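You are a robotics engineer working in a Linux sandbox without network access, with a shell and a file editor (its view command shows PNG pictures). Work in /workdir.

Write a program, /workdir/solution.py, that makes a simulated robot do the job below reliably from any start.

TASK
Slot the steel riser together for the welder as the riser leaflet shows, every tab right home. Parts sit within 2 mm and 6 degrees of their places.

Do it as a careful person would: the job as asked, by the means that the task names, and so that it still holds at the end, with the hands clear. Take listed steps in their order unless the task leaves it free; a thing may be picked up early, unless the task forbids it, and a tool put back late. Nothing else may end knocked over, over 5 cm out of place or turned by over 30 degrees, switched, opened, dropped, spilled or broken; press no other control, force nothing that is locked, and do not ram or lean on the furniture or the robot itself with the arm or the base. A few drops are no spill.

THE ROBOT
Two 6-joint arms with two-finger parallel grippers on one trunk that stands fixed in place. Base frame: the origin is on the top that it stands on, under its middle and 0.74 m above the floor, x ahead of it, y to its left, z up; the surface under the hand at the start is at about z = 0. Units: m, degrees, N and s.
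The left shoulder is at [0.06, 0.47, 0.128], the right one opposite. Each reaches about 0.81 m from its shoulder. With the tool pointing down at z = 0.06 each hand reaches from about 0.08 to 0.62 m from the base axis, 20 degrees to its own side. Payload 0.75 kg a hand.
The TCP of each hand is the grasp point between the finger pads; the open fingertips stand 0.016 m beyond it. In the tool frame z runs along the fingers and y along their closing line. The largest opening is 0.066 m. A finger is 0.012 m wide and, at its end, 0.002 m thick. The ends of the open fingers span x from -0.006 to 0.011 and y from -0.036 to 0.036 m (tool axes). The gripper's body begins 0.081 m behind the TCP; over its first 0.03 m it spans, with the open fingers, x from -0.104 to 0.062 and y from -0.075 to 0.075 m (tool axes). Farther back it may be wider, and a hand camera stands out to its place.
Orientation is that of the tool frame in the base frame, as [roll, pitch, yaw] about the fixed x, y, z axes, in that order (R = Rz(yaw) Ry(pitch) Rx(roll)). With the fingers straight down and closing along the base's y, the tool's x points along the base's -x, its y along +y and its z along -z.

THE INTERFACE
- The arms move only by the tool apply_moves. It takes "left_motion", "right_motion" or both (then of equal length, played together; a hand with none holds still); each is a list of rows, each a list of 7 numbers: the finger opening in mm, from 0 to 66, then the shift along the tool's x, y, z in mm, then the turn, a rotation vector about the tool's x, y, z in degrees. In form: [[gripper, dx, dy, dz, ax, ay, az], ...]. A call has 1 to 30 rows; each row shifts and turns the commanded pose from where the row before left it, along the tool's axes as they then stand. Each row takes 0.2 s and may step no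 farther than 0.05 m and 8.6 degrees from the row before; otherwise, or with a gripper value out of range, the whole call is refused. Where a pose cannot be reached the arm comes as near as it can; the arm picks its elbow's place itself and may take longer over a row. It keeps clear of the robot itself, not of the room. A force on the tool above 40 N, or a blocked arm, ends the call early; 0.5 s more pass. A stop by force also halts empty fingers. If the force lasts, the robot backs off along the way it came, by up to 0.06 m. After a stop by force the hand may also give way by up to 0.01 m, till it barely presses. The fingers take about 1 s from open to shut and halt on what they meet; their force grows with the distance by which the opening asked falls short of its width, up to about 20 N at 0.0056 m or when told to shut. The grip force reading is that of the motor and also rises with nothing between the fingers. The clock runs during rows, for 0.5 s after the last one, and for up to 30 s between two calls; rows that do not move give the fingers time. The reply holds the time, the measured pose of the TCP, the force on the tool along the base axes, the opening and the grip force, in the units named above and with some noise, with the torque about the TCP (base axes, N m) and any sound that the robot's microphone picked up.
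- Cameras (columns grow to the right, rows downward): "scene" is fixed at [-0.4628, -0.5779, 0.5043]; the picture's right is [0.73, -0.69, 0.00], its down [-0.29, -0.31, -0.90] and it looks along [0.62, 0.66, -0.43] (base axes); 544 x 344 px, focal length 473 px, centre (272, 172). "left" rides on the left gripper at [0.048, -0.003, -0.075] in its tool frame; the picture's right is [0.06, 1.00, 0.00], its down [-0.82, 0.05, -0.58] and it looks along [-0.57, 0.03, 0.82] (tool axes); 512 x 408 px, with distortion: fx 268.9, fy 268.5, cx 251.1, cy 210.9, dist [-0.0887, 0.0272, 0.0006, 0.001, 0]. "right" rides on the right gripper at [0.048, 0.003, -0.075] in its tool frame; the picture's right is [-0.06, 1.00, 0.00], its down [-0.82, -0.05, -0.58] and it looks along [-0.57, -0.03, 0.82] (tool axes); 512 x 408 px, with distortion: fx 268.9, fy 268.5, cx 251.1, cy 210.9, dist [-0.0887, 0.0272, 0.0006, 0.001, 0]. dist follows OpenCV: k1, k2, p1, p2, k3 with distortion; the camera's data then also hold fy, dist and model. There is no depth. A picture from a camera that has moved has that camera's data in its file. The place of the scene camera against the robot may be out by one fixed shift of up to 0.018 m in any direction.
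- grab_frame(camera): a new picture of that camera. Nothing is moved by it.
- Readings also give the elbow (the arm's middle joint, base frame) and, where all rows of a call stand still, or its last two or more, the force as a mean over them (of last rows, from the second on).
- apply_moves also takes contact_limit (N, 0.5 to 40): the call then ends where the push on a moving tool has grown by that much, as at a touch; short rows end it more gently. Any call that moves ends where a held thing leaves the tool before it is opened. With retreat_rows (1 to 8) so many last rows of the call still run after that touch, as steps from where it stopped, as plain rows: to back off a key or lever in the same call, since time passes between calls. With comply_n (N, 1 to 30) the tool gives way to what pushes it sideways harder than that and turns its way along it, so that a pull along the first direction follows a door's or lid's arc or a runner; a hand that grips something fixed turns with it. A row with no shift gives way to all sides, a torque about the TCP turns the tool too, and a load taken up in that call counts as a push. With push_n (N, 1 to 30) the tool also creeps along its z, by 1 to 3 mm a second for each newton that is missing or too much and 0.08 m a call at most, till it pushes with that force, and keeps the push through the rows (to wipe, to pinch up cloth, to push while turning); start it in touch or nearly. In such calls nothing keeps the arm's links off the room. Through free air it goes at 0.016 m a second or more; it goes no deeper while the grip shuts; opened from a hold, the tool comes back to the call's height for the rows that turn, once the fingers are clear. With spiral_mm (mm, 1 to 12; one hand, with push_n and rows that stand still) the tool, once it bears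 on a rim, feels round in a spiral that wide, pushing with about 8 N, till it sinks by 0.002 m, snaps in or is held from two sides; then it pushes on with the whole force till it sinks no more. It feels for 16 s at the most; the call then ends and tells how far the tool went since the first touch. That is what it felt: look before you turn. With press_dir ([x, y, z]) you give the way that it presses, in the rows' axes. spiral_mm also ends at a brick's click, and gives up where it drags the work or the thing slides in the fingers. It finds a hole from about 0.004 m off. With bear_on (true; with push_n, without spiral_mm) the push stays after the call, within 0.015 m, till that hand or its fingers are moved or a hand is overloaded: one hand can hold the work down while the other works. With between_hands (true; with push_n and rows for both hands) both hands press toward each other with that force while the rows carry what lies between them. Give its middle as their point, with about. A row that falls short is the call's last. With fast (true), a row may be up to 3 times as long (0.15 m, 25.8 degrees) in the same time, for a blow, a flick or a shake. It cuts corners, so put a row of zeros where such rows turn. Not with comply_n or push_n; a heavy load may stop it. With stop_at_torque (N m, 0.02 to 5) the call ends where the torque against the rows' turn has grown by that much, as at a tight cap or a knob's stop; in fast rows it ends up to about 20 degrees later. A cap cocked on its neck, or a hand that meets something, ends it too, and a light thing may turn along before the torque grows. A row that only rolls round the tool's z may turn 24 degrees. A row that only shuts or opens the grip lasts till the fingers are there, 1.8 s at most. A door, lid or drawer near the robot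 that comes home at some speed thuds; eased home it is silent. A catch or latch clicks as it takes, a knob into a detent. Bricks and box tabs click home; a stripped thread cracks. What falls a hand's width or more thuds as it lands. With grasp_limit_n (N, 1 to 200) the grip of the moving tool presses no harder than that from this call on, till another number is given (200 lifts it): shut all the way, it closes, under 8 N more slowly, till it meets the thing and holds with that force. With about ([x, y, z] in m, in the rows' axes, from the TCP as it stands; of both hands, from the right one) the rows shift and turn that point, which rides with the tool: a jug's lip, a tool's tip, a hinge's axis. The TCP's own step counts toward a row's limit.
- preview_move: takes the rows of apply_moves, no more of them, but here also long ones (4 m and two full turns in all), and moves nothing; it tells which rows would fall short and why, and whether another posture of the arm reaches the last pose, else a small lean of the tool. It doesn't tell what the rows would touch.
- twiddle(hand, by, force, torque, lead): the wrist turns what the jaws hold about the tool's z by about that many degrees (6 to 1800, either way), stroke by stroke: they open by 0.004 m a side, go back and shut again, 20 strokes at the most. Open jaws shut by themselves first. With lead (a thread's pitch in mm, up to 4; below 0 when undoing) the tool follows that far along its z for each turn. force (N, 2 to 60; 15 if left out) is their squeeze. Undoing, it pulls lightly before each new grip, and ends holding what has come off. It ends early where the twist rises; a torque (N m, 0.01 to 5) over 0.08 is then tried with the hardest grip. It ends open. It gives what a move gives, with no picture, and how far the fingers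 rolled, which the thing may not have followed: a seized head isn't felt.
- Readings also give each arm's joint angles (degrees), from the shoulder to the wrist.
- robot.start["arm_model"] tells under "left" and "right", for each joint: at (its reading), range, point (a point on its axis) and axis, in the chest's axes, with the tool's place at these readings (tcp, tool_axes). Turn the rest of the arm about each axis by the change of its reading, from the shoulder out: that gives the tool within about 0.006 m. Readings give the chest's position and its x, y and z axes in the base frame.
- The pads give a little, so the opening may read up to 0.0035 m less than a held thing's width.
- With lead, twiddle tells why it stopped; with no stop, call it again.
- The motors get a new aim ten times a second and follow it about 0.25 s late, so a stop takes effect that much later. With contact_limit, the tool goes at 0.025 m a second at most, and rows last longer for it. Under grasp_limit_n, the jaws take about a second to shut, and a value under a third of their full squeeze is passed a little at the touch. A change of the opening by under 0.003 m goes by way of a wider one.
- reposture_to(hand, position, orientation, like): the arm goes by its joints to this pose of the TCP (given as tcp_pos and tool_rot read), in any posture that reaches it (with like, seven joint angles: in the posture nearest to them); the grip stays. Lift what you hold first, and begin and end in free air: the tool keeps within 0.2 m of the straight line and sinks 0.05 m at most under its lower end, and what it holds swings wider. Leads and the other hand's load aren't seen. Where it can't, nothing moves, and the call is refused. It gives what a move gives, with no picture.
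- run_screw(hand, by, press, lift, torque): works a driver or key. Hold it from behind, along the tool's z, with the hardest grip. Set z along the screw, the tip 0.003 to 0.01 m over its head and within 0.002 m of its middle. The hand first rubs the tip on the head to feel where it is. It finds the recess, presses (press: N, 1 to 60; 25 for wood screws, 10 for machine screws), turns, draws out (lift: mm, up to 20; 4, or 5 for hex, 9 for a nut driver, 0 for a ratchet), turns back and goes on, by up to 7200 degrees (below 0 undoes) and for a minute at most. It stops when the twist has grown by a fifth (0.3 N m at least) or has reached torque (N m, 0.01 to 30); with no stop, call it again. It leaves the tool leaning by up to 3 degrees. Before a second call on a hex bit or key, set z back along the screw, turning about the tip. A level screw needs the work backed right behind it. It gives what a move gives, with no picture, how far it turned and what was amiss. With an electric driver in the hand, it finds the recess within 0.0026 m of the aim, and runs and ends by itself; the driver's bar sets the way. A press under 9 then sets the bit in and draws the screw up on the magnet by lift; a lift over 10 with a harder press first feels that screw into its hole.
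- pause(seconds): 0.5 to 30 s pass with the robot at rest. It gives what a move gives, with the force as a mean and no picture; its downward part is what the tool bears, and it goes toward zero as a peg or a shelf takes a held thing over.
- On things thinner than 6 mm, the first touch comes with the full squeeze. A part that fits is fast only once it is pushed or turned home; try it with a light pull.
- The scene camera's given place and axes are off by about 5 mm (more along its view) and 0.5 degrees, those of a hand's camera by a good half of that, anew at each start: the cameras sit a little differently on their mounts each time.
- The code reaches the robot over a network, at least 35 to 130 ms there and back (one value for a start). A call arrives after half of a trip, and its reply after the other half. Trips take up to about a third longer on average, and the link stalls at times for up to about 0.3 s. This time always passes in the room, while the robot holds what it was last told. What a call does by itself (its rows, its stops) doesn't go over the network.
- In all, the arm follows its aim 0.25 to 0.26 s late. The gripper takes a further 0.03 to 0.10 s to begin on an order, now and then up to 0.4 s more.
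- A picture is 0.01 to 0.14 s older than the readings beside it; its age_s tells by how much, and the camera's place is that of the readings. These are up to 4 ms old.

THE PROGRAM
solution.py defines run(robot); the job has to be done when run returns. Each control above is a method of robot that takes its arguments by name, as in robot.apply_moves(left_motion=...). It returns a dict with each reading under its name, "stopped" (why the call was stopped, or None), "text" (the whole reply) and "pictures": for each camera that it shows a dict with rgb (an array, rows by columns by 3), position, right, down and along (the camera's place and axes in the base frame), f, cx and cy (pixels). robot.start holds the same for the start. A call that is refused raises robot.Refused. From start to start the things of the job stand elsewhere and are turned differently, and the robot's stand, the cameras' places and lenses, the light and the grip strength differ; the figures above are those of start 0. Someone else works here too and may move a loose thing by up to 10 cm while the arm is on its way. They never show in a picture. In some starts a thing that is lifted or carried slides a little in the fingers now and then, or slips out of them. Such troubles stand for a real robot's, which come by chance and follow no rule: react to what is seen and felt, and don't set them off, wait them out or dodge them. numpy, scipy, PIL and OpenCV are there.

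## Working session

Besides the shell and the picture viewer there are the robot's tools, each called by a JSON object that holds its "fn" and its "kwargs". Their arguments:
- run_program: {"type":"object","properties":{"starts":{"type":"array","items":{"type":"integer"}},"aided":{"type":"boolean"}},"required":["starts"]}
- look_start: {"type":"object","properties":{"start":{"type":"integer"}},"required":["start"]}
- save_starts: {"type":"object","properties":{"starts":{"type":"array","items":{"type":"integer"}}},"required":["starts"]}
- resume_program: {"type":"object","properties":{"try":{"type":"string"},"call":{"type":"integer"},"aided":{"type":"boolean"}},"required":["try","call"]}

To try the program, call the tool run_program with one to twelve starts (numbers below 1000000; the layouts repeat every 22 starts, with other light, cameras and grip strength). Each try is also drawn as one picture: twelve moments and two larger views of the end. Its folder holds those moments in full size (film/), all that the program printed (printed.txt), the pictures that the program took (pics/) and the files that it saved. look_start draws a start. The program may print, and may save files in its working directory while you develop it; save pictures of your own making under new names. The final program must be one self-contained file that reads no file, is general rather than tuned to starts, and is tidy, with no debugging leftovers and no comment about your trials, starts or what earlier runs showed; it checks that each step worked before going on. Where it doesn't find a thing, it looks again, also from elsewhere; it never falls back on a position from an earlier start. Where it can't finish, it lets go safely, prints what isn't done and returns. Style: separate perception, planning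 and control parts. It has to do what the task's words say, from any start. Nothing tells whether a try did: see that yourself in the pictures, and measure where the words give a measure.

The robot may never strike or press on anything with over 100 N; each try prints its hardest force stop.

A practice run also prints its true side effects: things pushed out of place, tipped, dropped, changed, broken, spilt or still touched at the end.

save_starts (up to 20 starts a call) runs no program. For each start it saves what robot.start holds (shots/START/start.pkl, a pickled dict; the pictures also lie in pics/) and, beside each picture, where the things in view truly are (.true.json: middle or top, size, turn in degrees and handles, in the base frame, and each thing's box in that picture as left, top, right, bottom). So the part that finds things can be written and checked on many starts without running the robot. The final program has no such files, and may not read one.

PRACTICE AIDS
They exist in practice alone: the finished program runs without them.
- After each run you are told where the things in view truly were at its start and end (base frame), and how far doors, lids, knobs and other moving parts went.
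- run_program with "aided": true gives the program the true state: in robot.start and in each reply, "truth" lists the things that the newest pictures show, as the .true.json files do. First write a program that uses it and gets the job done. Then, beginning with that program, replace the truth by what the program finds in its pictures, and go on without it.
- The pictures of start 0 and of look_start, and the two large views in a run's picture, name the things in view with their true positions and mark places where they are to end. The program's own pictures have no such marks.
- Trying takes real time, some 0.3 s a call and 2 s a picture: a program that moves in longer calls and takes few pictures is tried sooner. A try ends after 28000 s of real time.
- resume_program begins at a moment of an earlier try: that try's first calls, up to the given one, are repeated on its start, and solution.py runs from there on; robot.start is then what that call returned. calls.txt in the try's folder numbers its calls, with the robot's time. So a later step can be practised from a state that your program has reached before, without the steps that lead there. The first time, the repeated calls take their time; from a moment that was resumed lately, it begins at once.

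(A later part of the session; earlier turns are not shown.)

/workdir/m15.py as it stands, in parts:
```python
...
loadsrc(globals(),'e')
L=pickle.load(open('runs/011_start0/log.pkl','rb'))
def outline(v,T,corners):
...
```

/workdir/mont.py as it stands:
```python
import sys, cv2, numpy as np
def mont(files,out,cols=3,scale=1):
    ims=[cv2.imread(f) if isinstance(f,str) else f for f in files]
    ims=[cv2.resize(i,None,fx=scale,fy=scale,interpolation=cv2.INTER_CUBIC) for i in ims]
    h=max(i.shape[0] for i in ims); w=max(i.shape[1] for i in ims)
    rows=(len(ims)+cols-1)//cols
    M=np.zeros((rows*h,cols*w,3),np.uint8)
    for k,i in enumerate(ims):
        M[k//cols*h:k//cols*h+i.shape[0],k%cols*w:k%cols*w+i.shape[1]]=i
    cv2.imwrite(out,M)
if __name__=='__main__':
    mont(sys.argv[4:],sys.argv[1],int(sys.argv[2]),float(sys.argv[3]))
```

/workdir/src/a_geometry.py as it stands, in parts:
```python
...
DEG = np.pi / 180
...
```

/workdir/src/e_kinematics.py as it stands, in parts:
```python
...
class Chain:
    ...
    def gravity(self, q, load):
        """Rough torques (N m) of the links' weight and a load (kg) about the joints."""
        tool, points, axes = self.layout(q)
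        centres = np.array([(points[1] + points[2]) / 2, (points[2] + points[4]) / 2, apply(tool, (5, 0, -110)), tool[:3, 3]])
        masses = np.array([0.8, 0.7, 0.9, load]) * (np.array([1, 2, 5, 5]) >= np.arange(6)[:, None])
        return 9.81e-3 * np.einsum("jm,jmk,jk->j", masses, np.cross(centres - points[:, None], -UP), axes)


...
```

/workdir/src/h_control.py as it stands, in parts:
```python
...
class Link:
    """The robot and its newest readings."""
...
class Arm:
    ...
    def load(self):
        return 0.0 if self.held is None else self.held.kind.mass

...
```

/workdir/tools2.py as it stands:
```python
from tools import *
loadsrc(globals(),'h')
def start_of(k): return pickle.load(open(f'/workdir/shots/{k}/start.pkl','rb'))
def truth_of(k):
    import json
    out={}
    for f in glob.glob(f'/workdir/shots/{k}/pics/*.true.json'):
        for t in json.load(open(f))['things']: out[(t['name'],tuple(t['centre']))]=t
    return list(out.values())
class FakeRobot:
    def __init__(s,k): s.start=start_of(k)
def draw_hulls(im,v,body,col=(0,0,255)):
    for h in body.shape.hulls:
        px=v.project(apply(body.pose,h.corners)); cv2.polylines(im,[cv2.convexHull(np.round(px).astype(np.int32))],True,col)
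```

{"fn": "run_program", "kwargs": {"starts": [1,3,4,5,7,9,11,13,15,17,18,20], "aided": true}}

```text
start 1: the program ran to its end; ended at 51 s after 40 calls; force stops 0; side effects: none; picture: runs/012_start1/film.png
truly, at the start (base frame, m): cheek plate middle [0.141, 0.346, 0.045], turned -23.0 degrees; cross web middle [0.105, 0.262, 0.04], turned -23.0 degrees; tabbed gusset middle [0.125, -0.109, 0.034], turned -3.0 degrees; short bush middle [0.352, -0.298, 0.011], turned -31.0 degrees; cheek plate middle [0.123, 0.304, 0.045], turned -23.0 degrees; cross web middle [0.086, 0.22, 0.04], turned -23.0 degrees; tabbed gusset middle [0.122, -0.155, 0.034], turned -3.0 degrees; slotted top plate middle [0.186, -0.158, 0.021], turned -93.0 degrees; tall boss middle [-0.023, -0.172, 0.014], turned 29.0 degrees; brass pilot middle [0.253, 0.117, 0.02], turned -179.0 degrees; red guide post middle [0.436, -0.438, 0.043], turned -90.0 degrees; red guide post middle [0.436, -0.546, 0.043], turned -90.0 degrees; blue heel post middle [0.382, -0.492, 0.027], turned -90.0 degrees; blue heel post middle [0.328, -0.438, 0.027], turned -90.0 degrees; black rest button middle [0.328, -0.492, 0.023], turned -90.0 degrees; blue heel post middle [0.382, -0.546, 0.027], turned -90.0 degrees
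truly, at the end (base frame, m): cheek plate middle [0.141, 0.346, 0.045], turned -23.0 degrees; cross web middle [0.105, 0.262, 0.04], turned -23.0 degrees; tabbed gusset middle [0.125, -0.109, 0.034], turned -3.0 degrees; short bush middle [0.352, -0.298, 0.011], turned -31.0 degrees; cheek plate middle [0.123, 0.304, 0.045], turned -23.0 degrees; cross web middle [0.086, 0.22, 0.04], turned -23.0 degrees; tabbed gusset middle [0.122, -0.155, 0.034], turned -3.0 degrees; slotted top plate middle [0.186, -0.158, 0.021], turned -93.0 degrees; tall boss middle [-0.023, -0.172, 0.014], turned 29.0 degrees; brass pilot middle [0.253, 0.117, 0.02], turned -179.0 degrees; plate rack middle [0.114, 0.283, 0.008], turned -113.0 degrees; bush rack middle [0.12, -0.17, 0.009], turned -93.0 degrees; black rest button middle [0.274, -0.438, 0.023], turned -90.0 degrees; riser leaflet middle [0.381, 0.091, 0.133], turned -90.0 degrees; slotted sole plate middle [0.13, 0.05, 0.006], turned -90.0 degrees; blue heel post middle [0.328, -0.438, 0.027], turned -90.0 degrees

start 3: the program ran to its end; ended at 51 s after 40 calls; force stops 0; side effects: none; picture: runs/012_start3/film.png
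truly, at the start (base frame, m): cheek plate middle [0.189, 0.338, 0.045], turned -6.0 degrees; cross web middle [0.179, 0.247, 0.04], turned -6.0 degrees; tabbed gusset middle [0.113, -0.12, 0.034], turned 4.0 degrees; short bush middle [0.23, 0.076, 0.011], turned 144.0 degrees; cheek plate middle [0.184, 0.292, 0.045], turned -6.0 degrees; cross web middle [0.174, 0.201, 0.04], turned -6.0 degrees; tabbed gusset middle [0.116, -0.166, 0.034], turned 4.0 degrees; short bush middle [0.169, -0.252, 0.016], turned 14.0 degrees; slotted top plate middle [0.18, -0.162, 0.021], turned -86.0 degrees; tall boss middle [0.243, -0.027, 0.014], turned 3.0 degrees; brass pilot middle [0.258, -0.071, 0.02], turned 147.0 degrees; riser leaflet middle [0.395, 0.061, 0.133], turned -87.0 degrees; plate rack middle [0.181, 0.27, 0.008], turned -96.0 degrees; slotted sole plate middle [0.13, 0.05, 0.006], turned -90.0 degrees; bush rack middle [0.115, -0.182, 0.009], turned -86.0 degrees; blue heel post middle [0.328, -0.438, 0.027], turned -90.0 degrees
truly, at the end (base frame, m): cheek plate middle [0.189, 0.338, 0.045], turned -6.0 degrees; cross web middle [0.179, 0.247, 0.04], turned -6.0 degrees; tabbed gusset middle [0.113, -0.12, 0.034], turned 4.0 degrees; short bush middle [0.23, 0.076, 0.011], turned 144.0 degrees; cheek plate middle [0.184, 0.292, 0.045], turned -6.0 degrees; cross web middle [0.174, 0.201, 0.04], turned -6.0 degrees; tabbed gusset middle [0.116, -0.166, 0.034], turned 4.0 degrees; short bush middle [0.169, -0.252, 0.016], turned 14.0 degrees; slotted top plate middle [0.18, -0.162, 0.021], turned -86.0 degrees; tall boss middle [0.243, -0.027, 0.014], turned 3.0 degrees; brass pilot middle [0.258, -0.071, 0.02], turned 147.0 degrees; plate rack middle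 [0.181, 0.27, 0.008], turned -96.0 degrees; bush rack middle [0.115, -0.182, 0.009], turned -86.0 degrees; black rest button middle [0.274, -0.438, 0.023], turned -90.0 degrees; blue heel post middle [0.328, -0.438, 0.027], turned -90.0 degrees; slotted sole plate middle [0.13, 0.05, 0.006], turned -90.0 degrees

start 4: the program ran to its end; ended at 51 s after 40 calls; force stops 0; side effects: none; picture: runs/012_start4/film.png
truly, at the start (base frame, m): cheek plate middle [0.139, 0.34, 0.045], turned 12.0 degrees; cross web middle [0.159, 0.25, 0.04], turned 12.0 degrees; tabbed gusset middle [0.102, -0.111, 0.034], turned 1.0 degrees; short bush middle [0.018, 0.219, 0.011], turned -52.0 degrees; cheek plate middle [0.149, 0.295, 0.045], turned 12.0 degrees; cross web middle [0.168, 0.205, 0.04], turned 12.0 degrees; tabbed gusset middle [0.103, -0.157, 0.034], turned 1.0 degrees; short bush middle [-0.001, -0.294, 0.011], turned 72.0 degrees; slotted top plate middle [0.167, -0.157, 0.021], turned -89.0 degrees; tall boss middle [0.241, -0.186, 0.014], turned -67.0 degrees; brass pilot middle [0.236, 0.028, 0.02], turned 152.0 degrees; riser leaflet middle [0.386, 0.018, 0.133], turned -92.0 degrees; plate rack middle [0.154, 0.272, 0.008], turned -78.0 degrees; slotted sole plate middle [0.13, 0.05, 0.006], turned -90.0 degrees; bush rack middle [0.101, -0.173, 0.009], turned -89.0 degrees; blue heel post middle [0.328, -0.438, 0.027], turned -90.0 degrees
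truly, at the end (base frame, m): cheek plate middle [0.139, 0.34, 0.045], turned 12.0 degrees; cross web middle [0.159, 0.25, 0.04], turned 12.0 degrees; tabbed gusset middle [0.102, -0.111, 0.034], turned 1.0 degrees; short bush middle [0.018, 0.219, 0.011], turned -52.0 degrees; cheek plate middle [0.149, 0.295, 0.045], turned 12.0 degrees; cross web middle [0.168, 0.205, 0.04], turned 12.0 degrees; tabbed gusset middle [0.103, -0.157, 0.034], turned 1.0 degrees; short bush middle [-0.001, -0.294, 0.011], turned 72.0 degrees; slotted top plate middle [0.167, -0.157, 0.021], turned -89.0 degrees; tall boss middle [0.241, -0.186, 0.014], turned -67.0 degrees; brass pilot middle [0.236, 0.028, 0.02], turned 152.0 degrees; plate rack middle [0.154, 0.272, 0.008], turned -78.0 degrees; bush rack middle [0.101, -0.173, 0.009], turned -89.0 degrees; blue heel post middle [0.328, -0.438, 0.027], turned -90.0 degrees; slotted sole plate middle [0.13, 0.05, 0.006], turned -90.0 degrees; black rest button middle [0.328, -0.492, 0.023], turned -90.0 degrees

start 5: the program ran to its end; ended at 51 s after 40 calls; force stops 0; side effects: none; picture: runs/012_start5/film.png
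truly, at the start (base frame, m): cheek plate middle [0.165, 0.355, 0.045], turned 11.0 degrees; cross web middle [0.182, 0.264, 0.04], turned 11.0 degrees; tabbed gusset middle [0.132, -0.113, 0.034], turned 0.0 degrees; short bush middle [-0.002, -0.174, 0.011], turned -91.0 degrees; cheek plate middle [0.173, 0.31, 0.045], turned 11.0 degrees; cross web middle [0.191, 0.219, 0.04], turned 11.0 degrees; tabbed gusset middle [0.132, -0.159, 0.034], turned 0.0 degrees; short bush middle [0.193, -0.375, 0.011], turned -3.0 degrees; slotted top plate middle [0.196, -0.159, 0.021], turned -90.0 degrees; tall boss middle [0.175, -0.321, 0.014], turned -50.0 degrees; brass pilot middle [0.192, -0.253, 0.025], turned -156.0 degrees; riser leaflet middle [0.394, 0.075, 0.133], turned -94.0 degrees; slotted sole plate middle [0.13, 0.05, 0.006], turned -90.0 degrees; red guide post middle [0.436, -0.438, 0.043], turned -90.0 degrees; plate rack middle [0.178, 0.287, 0.008], turned -79.0 degrees; bush rack middle [0.13, -0.175, 0.009], turned -90.0 degrees
truly, at the end (base frame, m): cheek plate middle [0.165, 0.355, 0.045], turned 11.0 degrees; cross web middle [0.182, 0.264, 0.04], turned 11.0 degrees; tabbed gusset middle [0.132, -0.113, 0.034], turned 0.0 degrees; short bush middle [-0.002, -0.174, 0.011], turned -91.0 degrees; cheek plate middle [0.173, 0.31, 0.045], turned 11.0 degrees; cross web middle [0.191, 0.219, 0.04], turned 11.0 degrees; tabbed gusset middle [0.132, -0.159, 0.034], turned 0.0 degrees; short bush middle [0.193, -0.375, 0.011], turned -3.0 degrees; slotted top plate middle [0.196, -0.159, 0.021], turned -90.0 degrees; tall boss middle [0.175, -0.321, 0.014], turned -50.0 degrees; brass pilot middle [0.192, -0.253, 0.025], turned -156.0 degrees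; plate rack middle [0.178, 0.287, 0.008], turned -79.0 degrees; bush rack middle [0.13, -0.175, 0.009], turned -90.0 degrees; slotted sole plate middle [0.13, 0.05, 0.006], turned -90.0 degrees; blue heel post middle [0.328, -0.438, 0.027], turned -90.0 degrees; riser leaflet middle [0.394, 0.075, 0.133], turned -94.0 degrees

start 7: the program ran to its end; ended at 51 s after 40 calls; force stops 0; side effects: none; picture: runs/012_start7/film.png
truly, at the start (base frame, m): cheek plate middle [0.171, 0.334, 0.045], turned -8.0 degrees; cross web middle [0.158, 0.243, 0.04], turned -8.0 degrees; tabbed gusset middle [0.132, -0.113, 0.034], turned 0.0 degrees; short bush middle [-0.015, -0.3, 0.011], turned -6.0 degrees; cheek plate middle [0.165, 0.288, 0.045], turned -8.0 degrees; cross web middle [0.152, 0.197, 0.04], turned -8.0 degrees; tabbed gusset middle [0.132, -0.159, 0.034], turned 0.0 degrees; short bush middle [-0.018, -0.17, 0.011], turned -158.0 degrees; slotted top plate middle [0.196, -0.159, 0.021], turned -90.0 degrees; tall boss middle [0.169, -0.296, 0.015], turned 180.0 degrees; brass pilot middle [0.075, -0.342, 0.02], turned 153.0 degrees; riser leaflet middle [0.362, 0.073, 0.133], turned -93.0 degrees; slotted sole plate middle [0.13, 0.05, 0.006], turned -90.0 degrees; plate rack middle [0.161, 0.266, 0.008], turned -98.0 degrees; bush rack middle [0.13, -0.175, 0.009], turned -90.0 degrees; black rest button middle [0.274, -0.438, 0.023], turned -90.0 degrees
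truly, at the end (base frame, m): cheek plate middle [0.171, 0.334, 0.045], turned -8.0 degrees; cross web middle [0.158, 0.243, 0.04], turned -8.0 degrees; tabbed gusset middle [0.132, -0.113, 0.034], turned 0.0 degrees; short bush middle [-0.015, -0.3, 0.011], turned -6.0 degrees; cheek plate middle [0.165, 0.288, 0.045], turned -8.0 degrees; cross web middle [0.152, 0.197, 0.04], turned -8.0 degrees; tabbed gusset middle [0.132, -0.159, 0.034], turned 0.0 degrees; short bush middle [-0.018, -0.17, 0.011], turned -158.0 degrees; slotted top plate middle [0.196, -0.159, 0.021], turned -90.0 degrees; tall boss middle [0.169, -0.296, 0.015], turned 180.0 degrees; brass pilot middle [0.075, -0.342, 0.02], turned 153.0 degrees; plate rack middle [0.161, 0.266, 0.008], turned -98.0 degrees; bush rack middle [0.13, -0.175, 0.009], turned -90.0 degrees; riser leaflet middle [0.362, 0.073, 0.133], turned -93.0 degrees; slotted sole plate middle [0.13, 0.05, 0.006], turned -90.0 degrees; post rack middle [0.355, -0.492, 0.01], turned -90.0 degrees

start 9: the program ran to its end; ended at 53 s after 40 calls; force stops 0; side effects: none; picture: runs/012_start9/film.png
truly, at the start (base frame, m): cheek plate middle [0.112, 0.33, 0.045], turned 13.0 degrees; cross web middle [0.133, 0.241, 0.04], turned 13.0 degrees; tabbed gusset middle [0.132, -0.113, 0.034], turned 0.0 degrees; short bush middle [0.299, -0.263, 0.011], turned 171.0 degrees; cheek plate middle [0.122, 0.285, 0.045], turned 13.0 degrees; cross web middle [0.143, 0.196, 0.04], turned 13.0 degrees; tabbed gusset middle [0.132, -0.159, 0.034], turned 0.0 degrees; short bush middle [0.133, -0.192, 0.016], turned 149.0 degrees; slotted top plate middle [0.196, -0.159, 0.021], turned -90.0 degrees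; tall boss middle [0.068, -0.065, 0.014], turned 79.0 degrees; brass pilot middle [0.066, -0.319, 0.02], turned -125.0 degrees; riser leaflet middle [0.41, 0.05, 0.133], turned -102.0 degrees; slotted sole plate middle [0.13, 0.05, 0.006], turned -90.0 degrees; bush rack middle [0.13, -0.175, 0.009], turned -90.0 degrees; blue heel post middle [0.328, -0.438, 0.027], turned -90.0 degrees; plate rack middle [0.128, 0.263, 0.008], turned -77.0 degrees
truly, at the end (base frame, m): cheek plate middle [0.112, 0.33, 0.045], turned 13.0 degrees; cross web middle [0.133, 0.241, 0.04], turned 13.0 degrees; tabbed gusset middle [0.132, -0.113, 0.034], turned 0.0 degrees; short bush middle [0.299, -0.263, 0.011], turned 171.0 degrees; cheek plate middle [0.122, 0.285, 0.045], turned 13.0 degrees; cross web middle [0.143, 0.196, 0.04], turned 13.0 degrees; tabbed gusset middle [0.132, -0.159, 0.034], turned 0.0 degrees; short bush middle [0.133, -0.192, 0.016], turned 149.0 degrees; slotted top plate middle [0.196, -0.159, 0.021], turned -90.0 degrees; tall boss middle [0.068, -0.065, 0.014], turned 79.0 degrees; brass pilot middle [0.066, -0.319, 0.02], turned -125.0 degrees; plate rack middle [0.128, 0.263, 0.008], turned -77.0 degrees; bush rack middle [0.13, -0.175, 0.009], turned -90.0 degrees; slotted sole plate middle [0.13, 0.05, 0.006], turned -90.0 degrees; riser leaflet middle [0.41, 0.05, 0.133], turned -102.0 degrees

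start 11: the program ran to its end; ended at 51 s after 40 calls; force stops 0; side effects: none; picture: runs/012_start11/film.png
truly, at the start (base frame, m): cheek plate middle [0.193, 0.329, 0.045], turned -17.0 degrees; cross web middle [0.165, 0.241, 0.04], turned -17.0 degrees; tabbed gusset middle [0.132, -0.113, 0.034], turned 0.0 degrees; short bush middle [0.158, -0.325, 0.011], turned 160.0 degrees; cheek plate middle [0.179, 0.285, 0.045], turned -17.0 degrees; cross web middle [0.152, 0.197, 0.04], turned -17.0 degrees; short bush middle [-0.011, -0.154, 0.011], turned 119.0 degrees; slotted top plate middle [0.196, -0.159, 0.021], turned -90.0 degrees; tall boss middle [0.109, -0.291, 0.015], turned 179.0 degrees; brass pilot middle [0.279, -0.249, 0.02], turned 46.0 degrees; riser leaflet middle [0.406, -0.038, 0.133], turned -89.0 degrees; slotted sole plate middle [0.13, 0.05, 0.006], turned -90.0 degrees; plate rack middle [0.172, 0.263, 0.008], turned -107.0 degrees; bush rack middle [0.13, -0.175, 0.009], turned -90.0 degrees; blue heel post middle [0.328, -0.438, 0.027], turned -90.0 degrees; black rest button middle [0.274, -0.438, 0.023], turned -90.0 degrees
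truly, at the end (base frame, m): cheek plate middle [0.193, 0.329, 0.045], turned -17.0 degrees; cross web middle [0.165, 0.241, 0.04], turned -17.0 degrees; tabbed gusset middle [0.132, -0.113, 0.034], turned 0.0 degrees; short bush middle [0.158, -0.325, 0.011], turned 160.0 degrees; cheek plate middle [0.179, 0.285, 0.045], turned -17.0 degrees; cross web middle [0.152, 0.197, 0.04], turned -17.0 degrees; tabbed gusset middle [0.132, -0.159, 0.034], turned 0.0 degrees; short bush middle [-0.011, -0.154, 0.011], turned 119.0 degrees; slotted top plate middle [0.196, -0.159, 0.021], turned -90.0 degrees; tall boss middle [0.109, -0.291, 0.015], turned 179.0 degrees; brass pilot middle [0.279, -0.249, 0.02], turned 46.0 degrees; plate rack middle [0.172, 0.263, 0.008], turned -107.0 degrees; bush rack middle [0.13, -0.175, 0.009], turned -90.0 degrees; black rest button middle [0.274, -0.438, 0.023], turned -90.0 degrees; slotted sole plate middle [0.13, 0.05, 0.006], turned -90.0 degrees; brass locating pin middle [0.274, -0.492, 0.03], turned -90.0 degrees

start 13: the program ran to its end; ended at 54 s after 40 calls; force stops 0; side effects: none; picture: runs/012_start13/film.png
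truly, at the start (base frame, m): cheek plate middle [0.082, 0.326, 0.045], turned 8.0 degrees; cross web middle [0.094, 0.235, 0.04], turned 8.0 degrees; tabbed gusset middle [0.132, -0.113, 0.034], turned 0.0 degrees; short bush middle [0.178, -0.389, 0.011], turned -165.0 degrees; cheek plate middle [0.088, 0.281, 0.045], turned 8.0 degrees; cross web middle [0.101, 0.19, 0.04], turned 8.0 degrees; tabbed gusset middle [0.132, -0.159, 0.034], turned 0.0 degrees; short bush middle [0.233, -0.325, 0.011], turned -31.0 degrees; slotted top plate middle [0.196, -0.159, 0.021], turned -90.0 degrees; tall boss middle [0.057, -0.313, 0.014], turned 55.0 degrees; brass pilot middle [0.245, 0.007, 0.02], turned 1.0 degrees; riser leaflet middle [0.416, -0.023, 0.133], turned -81.0 degrees; slotted sole plate middle [0.13, 0.05, 0.006], turned -90.0 degrees; plate rack middle [0.091, 0.258, 0.008], turned -82.0 degrees; bush rack middle [0.13, -0.175, 0.009], turned -90.0 degrees
truly, at the end (base frame, m): cheek plate middle [0.082, 0.326, 0.045], turned 8.0 degrees; cross web middle [0.094, 0.235, 0.04], turned 8.0 degrees; tabbed gusset middle [0.132, -0.113, 0.034], turned 0.0 degrees; short bush middle [0.178, -0.389, 0.011], turned -165.0 degrees; cheek plate middle [0.088, 0.281, 0.045], turned 8.0 degrees; cross web middle [0.101, 0.19, 0.04], turned 8.0 degrees; tabbed gusset middle [0.132, -0.159, 0.034], turned 0.0 degrees; short bush middle [0.233, -0.325, 0.011], turned -31.0 degrees; slotted top plate middle [0.196, -0.159, 0.021], turned -90.0 degrees; tall boss middle [0.057, -0.313, 0.014], turned 55.0 degrees; brass pilot middle [0.245, 0.007, 0.02], turned 1.0 degrees; plate rack middle [0.091, 0.258, 0.008], turned -82.0 degrees; bush rack middle [0.13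, -0.175, 0.009], turned -90.0 degrees; black rest button middle [0.274, -0.438, 0.023], turned -90.0 degrees; blue heel post middle [0.328, -0.438, 0.027], turned -90.0 degrees; slotted sole plate middle [0.13, 0.05, 0.006], turned -90.0 degrees

start 15: the program ran to its end; ended at 54 s after 40 calls; force stops 0; side effects: none; picture: runs/012_start15/film.png
truly, at the start (base frame, m): cheek plate middle [0.194, 0.323, 0.045], turned -8.0 degrees; cross web middle [0.182, 0.232, 0.04], turned -8.0 degrees; tabbed gusset middle [0.132, -0.113, 0.034], turned 0.0 degrees; short bush middle [-0.019, 0.223, 0.011], turned -177.0 degrees; cheek plate middle [0.188, 0.278, 0.045], turned -8.0 degrees; cross web middle [0.176, 0.187, 0.04], turned -8.0 degrees; tabbed gusset middle [0.132, -0.159, 0.034], turned 0.0 degrees; short bush middle [-0.006, -0.124, 0.011], turned -63.0 degrees; slotted top plate middle [0.196, -0.159, 0.021], turned -90.0 degrees; tall boss middle [0.175, -0.335, 0.014], turned 156.0 degrees; brass pilot middle [0.223, -0.013, 0.02], turned -13.0 degrees; riser leaflet middle [0.402, 0.044, 0.133], turned -94.0 degrees; bush rack middle [0.13, -0.175, 0.009], turned -90.0 degrees; plate rack middle [0.185, 0.255, 0.008], turned -98.0 degrees; slotted sole plate middle [0.13, 0.05, 0.006], turned -90.0 degrees; blue heel post middle [0.328, -0.438, 0.027], turned -90.0 degrees
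truly, at the end (base frame, m): cheek plate middle [0.194, 0.323, 0.045], turned -8.0 degrees; cross web middle [0.182, 0.232, 0.04], turned -8.0 degrees; tabbed gusset middle [0.132, -0.113, 0.034], turned 0.0 degrees; short bush middle [-0.019, 0.223, 0.011], turned -177.0 degrees; cheek plate middle [0.188, 0.278, 0.045], turned -8.0 degrees; cross web middle [0.176, 0.187, 0.04], turned -8.0 degrees; tabbed gusset middle [0.132, -0.159, 0.034], turned 0.0 degrees; short bush middle [-0.006, -0.124, 0.011], turned -63.0 degrees; slotted top plate middle [0.196, -0.159, 0.021], turned -90.0 degrees; tall boss middle [0.175, -0.335, 0.014], turned 156.0 degrees; brass pilot middle [0.223, -0.013, 0.02], turned -13.0 degrees; plate rack middle [0.185, 0.255, 0.008], turned -98.0 degrees; bush rack middle [0.13, -0.175, 0.009], turned -90.0 degrees; slotted sole plate middle [0.13, 0.05, 0.006], turned -90.0 degrees; blue heel post middle [0.328, -0.438, 0.027], turned -90.0 degrees; riser leaflet middle [0.402, 0.044, 0.133], turned -94.0 degrees

start 17: the program ran to its end; ended at 50 s after 40 calls; force stops 0; side effects: none; picture: runs/012_start17/film.png
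truly, at the start (base frame, m): cheek plate middle [0.158, 0.348, 0.045], turned -4.0 degrees; cross web middle [0.152, 0.256, 0.04], turned -4.0 degrees; tabbed gusset middle [0.128, -0.086, 0.034], turned 0.0 degrees; short bush middle [0.207, -0.329, 0.011], turned -15.0 degrees; cheek plate middle [0.155, 0.302, 0.045], turned -4.0 degrees; cross web middle [0.149, 0.21, 0.04], turned -4.0 degrees; tabbed gusset middle [0.128, -0.132, 0.034], turned 0.0 degrees; short bush middle [0.179, -0.23, 0.016], turned 38.0 degrees; slotted top plate middle [0.192, -0.132, 0.021], turned -90.0 degrees; tall boss middle [0.004, -0.304, 0.014], turned 11.0 degrees; brass pilot middle [0.359, -0.246, 0.02], turned 61.0 degrees; riser leaflet middle [0.36, 0.101, 0.133], turned -91.0 degrees; bush rack middle [0.126, -0.148, 0.009], turned -90.0 degrees; plate rack middle [0.153, 0.279, 0.008], turned -94.0 degrees; slotted sole plate middle [0.13, 0.05, 0.006], turned -90.0 degrees; blue heel post middle [0.328, -0.438, 0.027], turned -90.0 degrees
truly, at the end (base frame, m): cheek plate middle [0.158, 0.348, 0.045], turned -4.0 degrees; cross web middle [0.152, 0.256, 0.04], turned -4.0 degrees; tabbed gusset middle [0.128, -0.086, 0.034], turned 0.0 degrees; short bush middle [0.207, -0.329, 0.011], turned -15.0 degrees; cheek plate middle [0.155, 0.302, 0.045], turned -4.0 degrees; cross web middle [0.149, 0.21, 0.04], turned -4.0 degrees; tabbed gusset middle [0.128, -0.132, 0.034], turned 0.0 degrees; short bush middle [0.179, -0.23, 0.016], turned 38.0 degrees; slotted top plate middle [0.192, -0.132, 0.021], turned -90.0 degrees; tall boss middle [0.004, -0.304, 0.014], turned 11.0 degrees; brass pilot middle [0.359, -0.246, 0.02], turned 61.0 degrees; plate rack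 middle [0.153, 0.279, 0.008], turned -94.0 degrees; bush rack middle [0.126, -0.148, 0.009], turned -90.0 degrees; black rest button middle [0.274, -0.438, 0.023], turned -90.0 degrees; riser leaflet middle [0.36, 0.101, 0.133], turned -91.0 degrees; slotted sole plate middle [0.13, 0.05, 0.006], turned -90.0 degrees

start 18: the program ran to its end; ended at 51 s after 40 calls; force stops 0; side effects: none; picture: runs/012_start18/film.png
truly, at the start (base frame, m): cheek plate middle [0.155, 0.346, 0.045], turned -15.0 degrees; cross web middle [0.132, 0.257, 0.04], turned -15.0 degrees; tabbed gusset middle [0.132, -0.113, 0.034], turned 0.0 degrees; short bush middle [0.246, 0.069, 0.011], turned -89.0 degrees; cheek plate middle [0.143, 0.302, 0.045], turned -15.0 degrees; cross web middle [0.12, 0.213, 0.04], turned -15.0 degrees; tabbed gusset middle [0.132, -0.159, 0.034], turned 0.0 degrees; short bush middle [0.06, -0.341, 0.011], turned -126.0 degrees; slotted top plate middle [0.196, -0.159, 0.021], turned -90.0 degrees; tall boss middle [0.176, -0.351, 0.014], turned -56.0 degrees; brass pilot middle [0.254, -0.14, 0.02], turned -153.0 degrees; riser leaflet middle [0.405, -0.031, 0.133], turned -97.0 degrees; plate rack middle [0.137, 0.279, 0.008], turned -105.0 degrees; slotted sole plate middle [0.13, 0.05, 0.006], turned -90.0 degrees; bush rack middle [0.13, -0.175, 0.009], turned -90.0 degrees; black rest button middle [0.274, -0.438, 0.023], turned -90.0 degrees
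truly, at the end (base frame, m): cheek plate middle [0.155, 0.346, 0.045], turned -15.0 degrees; cross web middle [0.132, 0.257, 0.04], turned -15.0 degrees; tabbed gusset middle [0.132, -0.113, 0.034], turned 0.0 degrees; short bush middle [0.246, 0.069, 0.011], turned -89.0 degrees; cheek plate middle [0.143, 0.302, 0.045], turned -15.0 degrees; cross web middle [0.12, 0.213, 0.04], turned -15.0 degrees; tabbed gusset middle [0.132, -0.159, 0.034], turned 0.0 degrees; short bush middle [0.06, -0.341, 0.011], turned -126.0 degrees; slotted top plate middle [0.196, -0.159, 0.021], turned -90.0 degrees; tall boss middle [0.176, -0.351, 0.014], turned -56.0 degrees; brass pilot middle [0.254, -0.14, 0.02], turned -153.0 degrees; plate rack middle [0.137, 0.279, 0.008], turned -105.0 degrees; bush rack middle [0.13, -0.175, 0.009], turned -90.0 degrees; slotted sole plate middle [0.13, 0.05, 0.006], turned -90.0 degrees; riser leaflet middle [0.405, -0.031, 0.133], turned -97.0 degrees; post rack middle [0.355, -0.492, 0.01], turned -90.0 degrees

start 20: the program ran to its end; ended at 52 s after 40 calls; force stops 0; side effects: none; picture: runs/012_start20/film.png
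truly, at the start (base frame, m): cheek plate middle [0.131, 0.329, 0.045], turned 13.0 degrees; cross web middle [0.152, 0.239, 0.04], turned 13.0 degrees; tabbed gusset middle [0.132, -0.113, 0.034], turned 0.0 degrees; short bush middle [-0.013, -0.297, 0.011], turned -175.0 degrees; cheek plate middle [0.142, 0.284, 0.045], turned 13.0 degrees; cross web middle [0.163, 0.194, 0.04], turned 13.0 degrees; tabbed gusset middle [0.132, -0.159, 0.034], turned 0.0 degrees; short bush middle [-0.003, -0.213, 0.011], turned -102.0 degrees; slotted top plate middle [0.196, -0.159, 0.021], turned -90.0 degrees; tall boss middle [0.193, -0.372, 0.014], turned 141.0 degrees; brass pilot middle [-0.001, -0.132, 0.009], turned -93.0 degrees; riser leaflet middle [0.415, -0.005, 0.133], turned -104.0 degrees; slotted sole plate middle [0.13, 0.05, 0.006], turned -90.0 degrees; bush rack middle [0.13, -0.175, 0.009], turned -90.0 degrees; plate rack middle [0.147, 0.261, 0.008], turned -77.0 degrees
truly, at the end (base frame, m): cheek plate middle [0.131, 0.329, 0.045], turned 13.0 degrees; cross web middle [0.152, 0.239, 0.04], turned 13.0 degrees; tabbed gusset middle [0.132, -0.113, 0.034], turned 0.0 degrees; short bush middle [-0.013, -0.297, 0.011], turned -175.0 degrees; cheek plate middle [0.142, 0.284, 0.045], turned 13.0 degrees; cross web middle [0.163, 0.194, 0.04], turned 13.0 degrees; tabbed gusset middle [0.132, -0.159, 0.034], turned 0.0 degrees; short bush middle [-0.003, -0.213, 0.011], turned -102.0 degrees; slotted top plate middle [0.196, -0.159, 0.021], turned -90.0 degrees; tall boss middle [0.193, -0.372, 0.014], turned 141.0 degrees; brass pilot middle [-0.001, -0.132, 0.009], turned -93.0 degrees; plate rack middle [0.147, 0.261, 0.008], turned -77.0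 degrees; bush rack middle [0.13, -0.175, 0.009], turned -90.0 degrees; slotted sole plate middle [0.13, 0.05, 0.006], turned -90.0 degrees; riser leaflet middle [0.415, -0.005, 0.133], turned -104.0 degrees
```

```bash
cd /workdir; ls runs | tail -12; tail -n 5 runs/012_*/ex.txt | cut -c1-250
```

```text
012_start1
012_start11
012_start13
012_start15
012_start17
012_start18
012_start20
012_start3
012_start4
012_start5
012_start7
012_start9
==> runs/012_start1/ex.txt <==
time 76.47517037391663 51.1

==> runs/012_start11/ex.txt <==
time 74.34510779380798 51.0

==> runs/012_start13/ex.txt <==
time 75.99863338470459 54.0

==> runs/012_start15/ex.txt <==
time 81.22724866867065 53.9

==> runs/012_start17/ex.txt <==
time 74.35099911689758 50.3

==> runs/012_start18/ex.txt <==
time 74.57578444480896 51.0

==> runs/012_start20/ex.txt <==
time 78.67272114753723 52.0

==> runs/012_start3/ex.txt <==
time 72.94983434677124 50.7

==> runs/012_start4/ex.txt <==
time 77.05521130561829 51.2

==> runs/012_start5/ex.txt <==
time 79.04816198348999 51.2

==> runs/012_start7/ex.txt <==
time 77.33066320419312 51.1

==> runs/012_start9/ex.txt <==
time 77.27424454689026 52.7
```

```bash
cd /workdir; cat > m16.py <<'E'
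from tools2 import *
link=Link(FakeRobot(0)); ch={a.side:a.chain for a in link.arms}
rows=[]
for f in glob.glob(sys.argv[1]+'/log.pkl'):
    D=pickle.load(open(f,'rb'))
    for m in D['moves']:
        if m['r'] or len(m['aims'])<2: continue
        A=np.vstack([m['a0'],m['aims']]); v=(A[-1]-A[-2])/DEG
        rows.append((f,m['side'],(m['aims'][-1]-m['q'])/DEG,ch[m['side']].gravity(m['q'],m['load']),v,m['q']/DEG))
for j in range(6):
    R=[r for r in rows if abs(r[4][j])>0.4]
    y=np.array([r[2][j] for r in R]); X=np.array([[1,r[3][j],np.sign(r[4][j]),np.sign(r[4][j])*abs(r[3][j]),r[4][j]] for r in R])
    if j in(0,5): X=X[:,[0,2,4]]
    c=np.linalg.lstsq(X,y,rcond=None)[0]; print(j+1,len(y),np.round(c,3),'std',y.std().round(2),(y-X@c).std().round(2),'g range',np.round([min(r[3][j] for r in R),max(r[3][j] for r in R)],1))
E
python m16.py 'runs/012_*'
cat > show2.py <<'E'
from tools import *
D=pickle.load(open(sys.argv[1]+'/log.pkl','rb'))['pics']
sel=sys.argv[2].split(',')
L=[(i,l) for i,l in enumerate(D) if any((s.isdigit() and int(s)==i) or (not s.isdigit() and l['tag'].startswith(s)) for s in sel)]
ims=[]
for i,l in L:
    im=cv2.rotate((255*(l['pic']['rgb'][...,::-1]/255.)**0.75).astype(np.uint8),cv2.ROTATE_180).copy()
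    cv2.putText(im,f"{i} {l['side'][0]} {l['tag']}",(3,16),0,0.6,(0,255,255),1); ims.append(im)
mont(ims,'v/a.png',int(sys.argv[3]) if len(sys.argv)>3 else 3,float(sys.argv[4]) if len(sys.argv)>4 else 1)
E
python show2.py runs/012_start11 first,survey 3 0.9
```

```text
1 221 [-0.3   0.15 -0.01] std 0.34 0.32 g range [0. 0.]
2 252 [ 0.61 -0.14  0.19  0.07  0.03] std 0.61 0.31 g range [0.6 7.9]
3 240 [ 0.68 -0.28  0.4   0.    0.03] std 0.64 0.33 g range [3.3 3.7]
4 76 [ 0.66 -2.68  0.    5.71  0.04] std 0.38 0.18 g range [-0.1  0. ]
5 215 [0.18 0.27 0.19 1.12 0.01] std 0.42 0.26 g range [-0.2  0.3]
6 275 [-0.33  0.35 -0.01] std 0.45 0.35 g range [-0.  0.]
```

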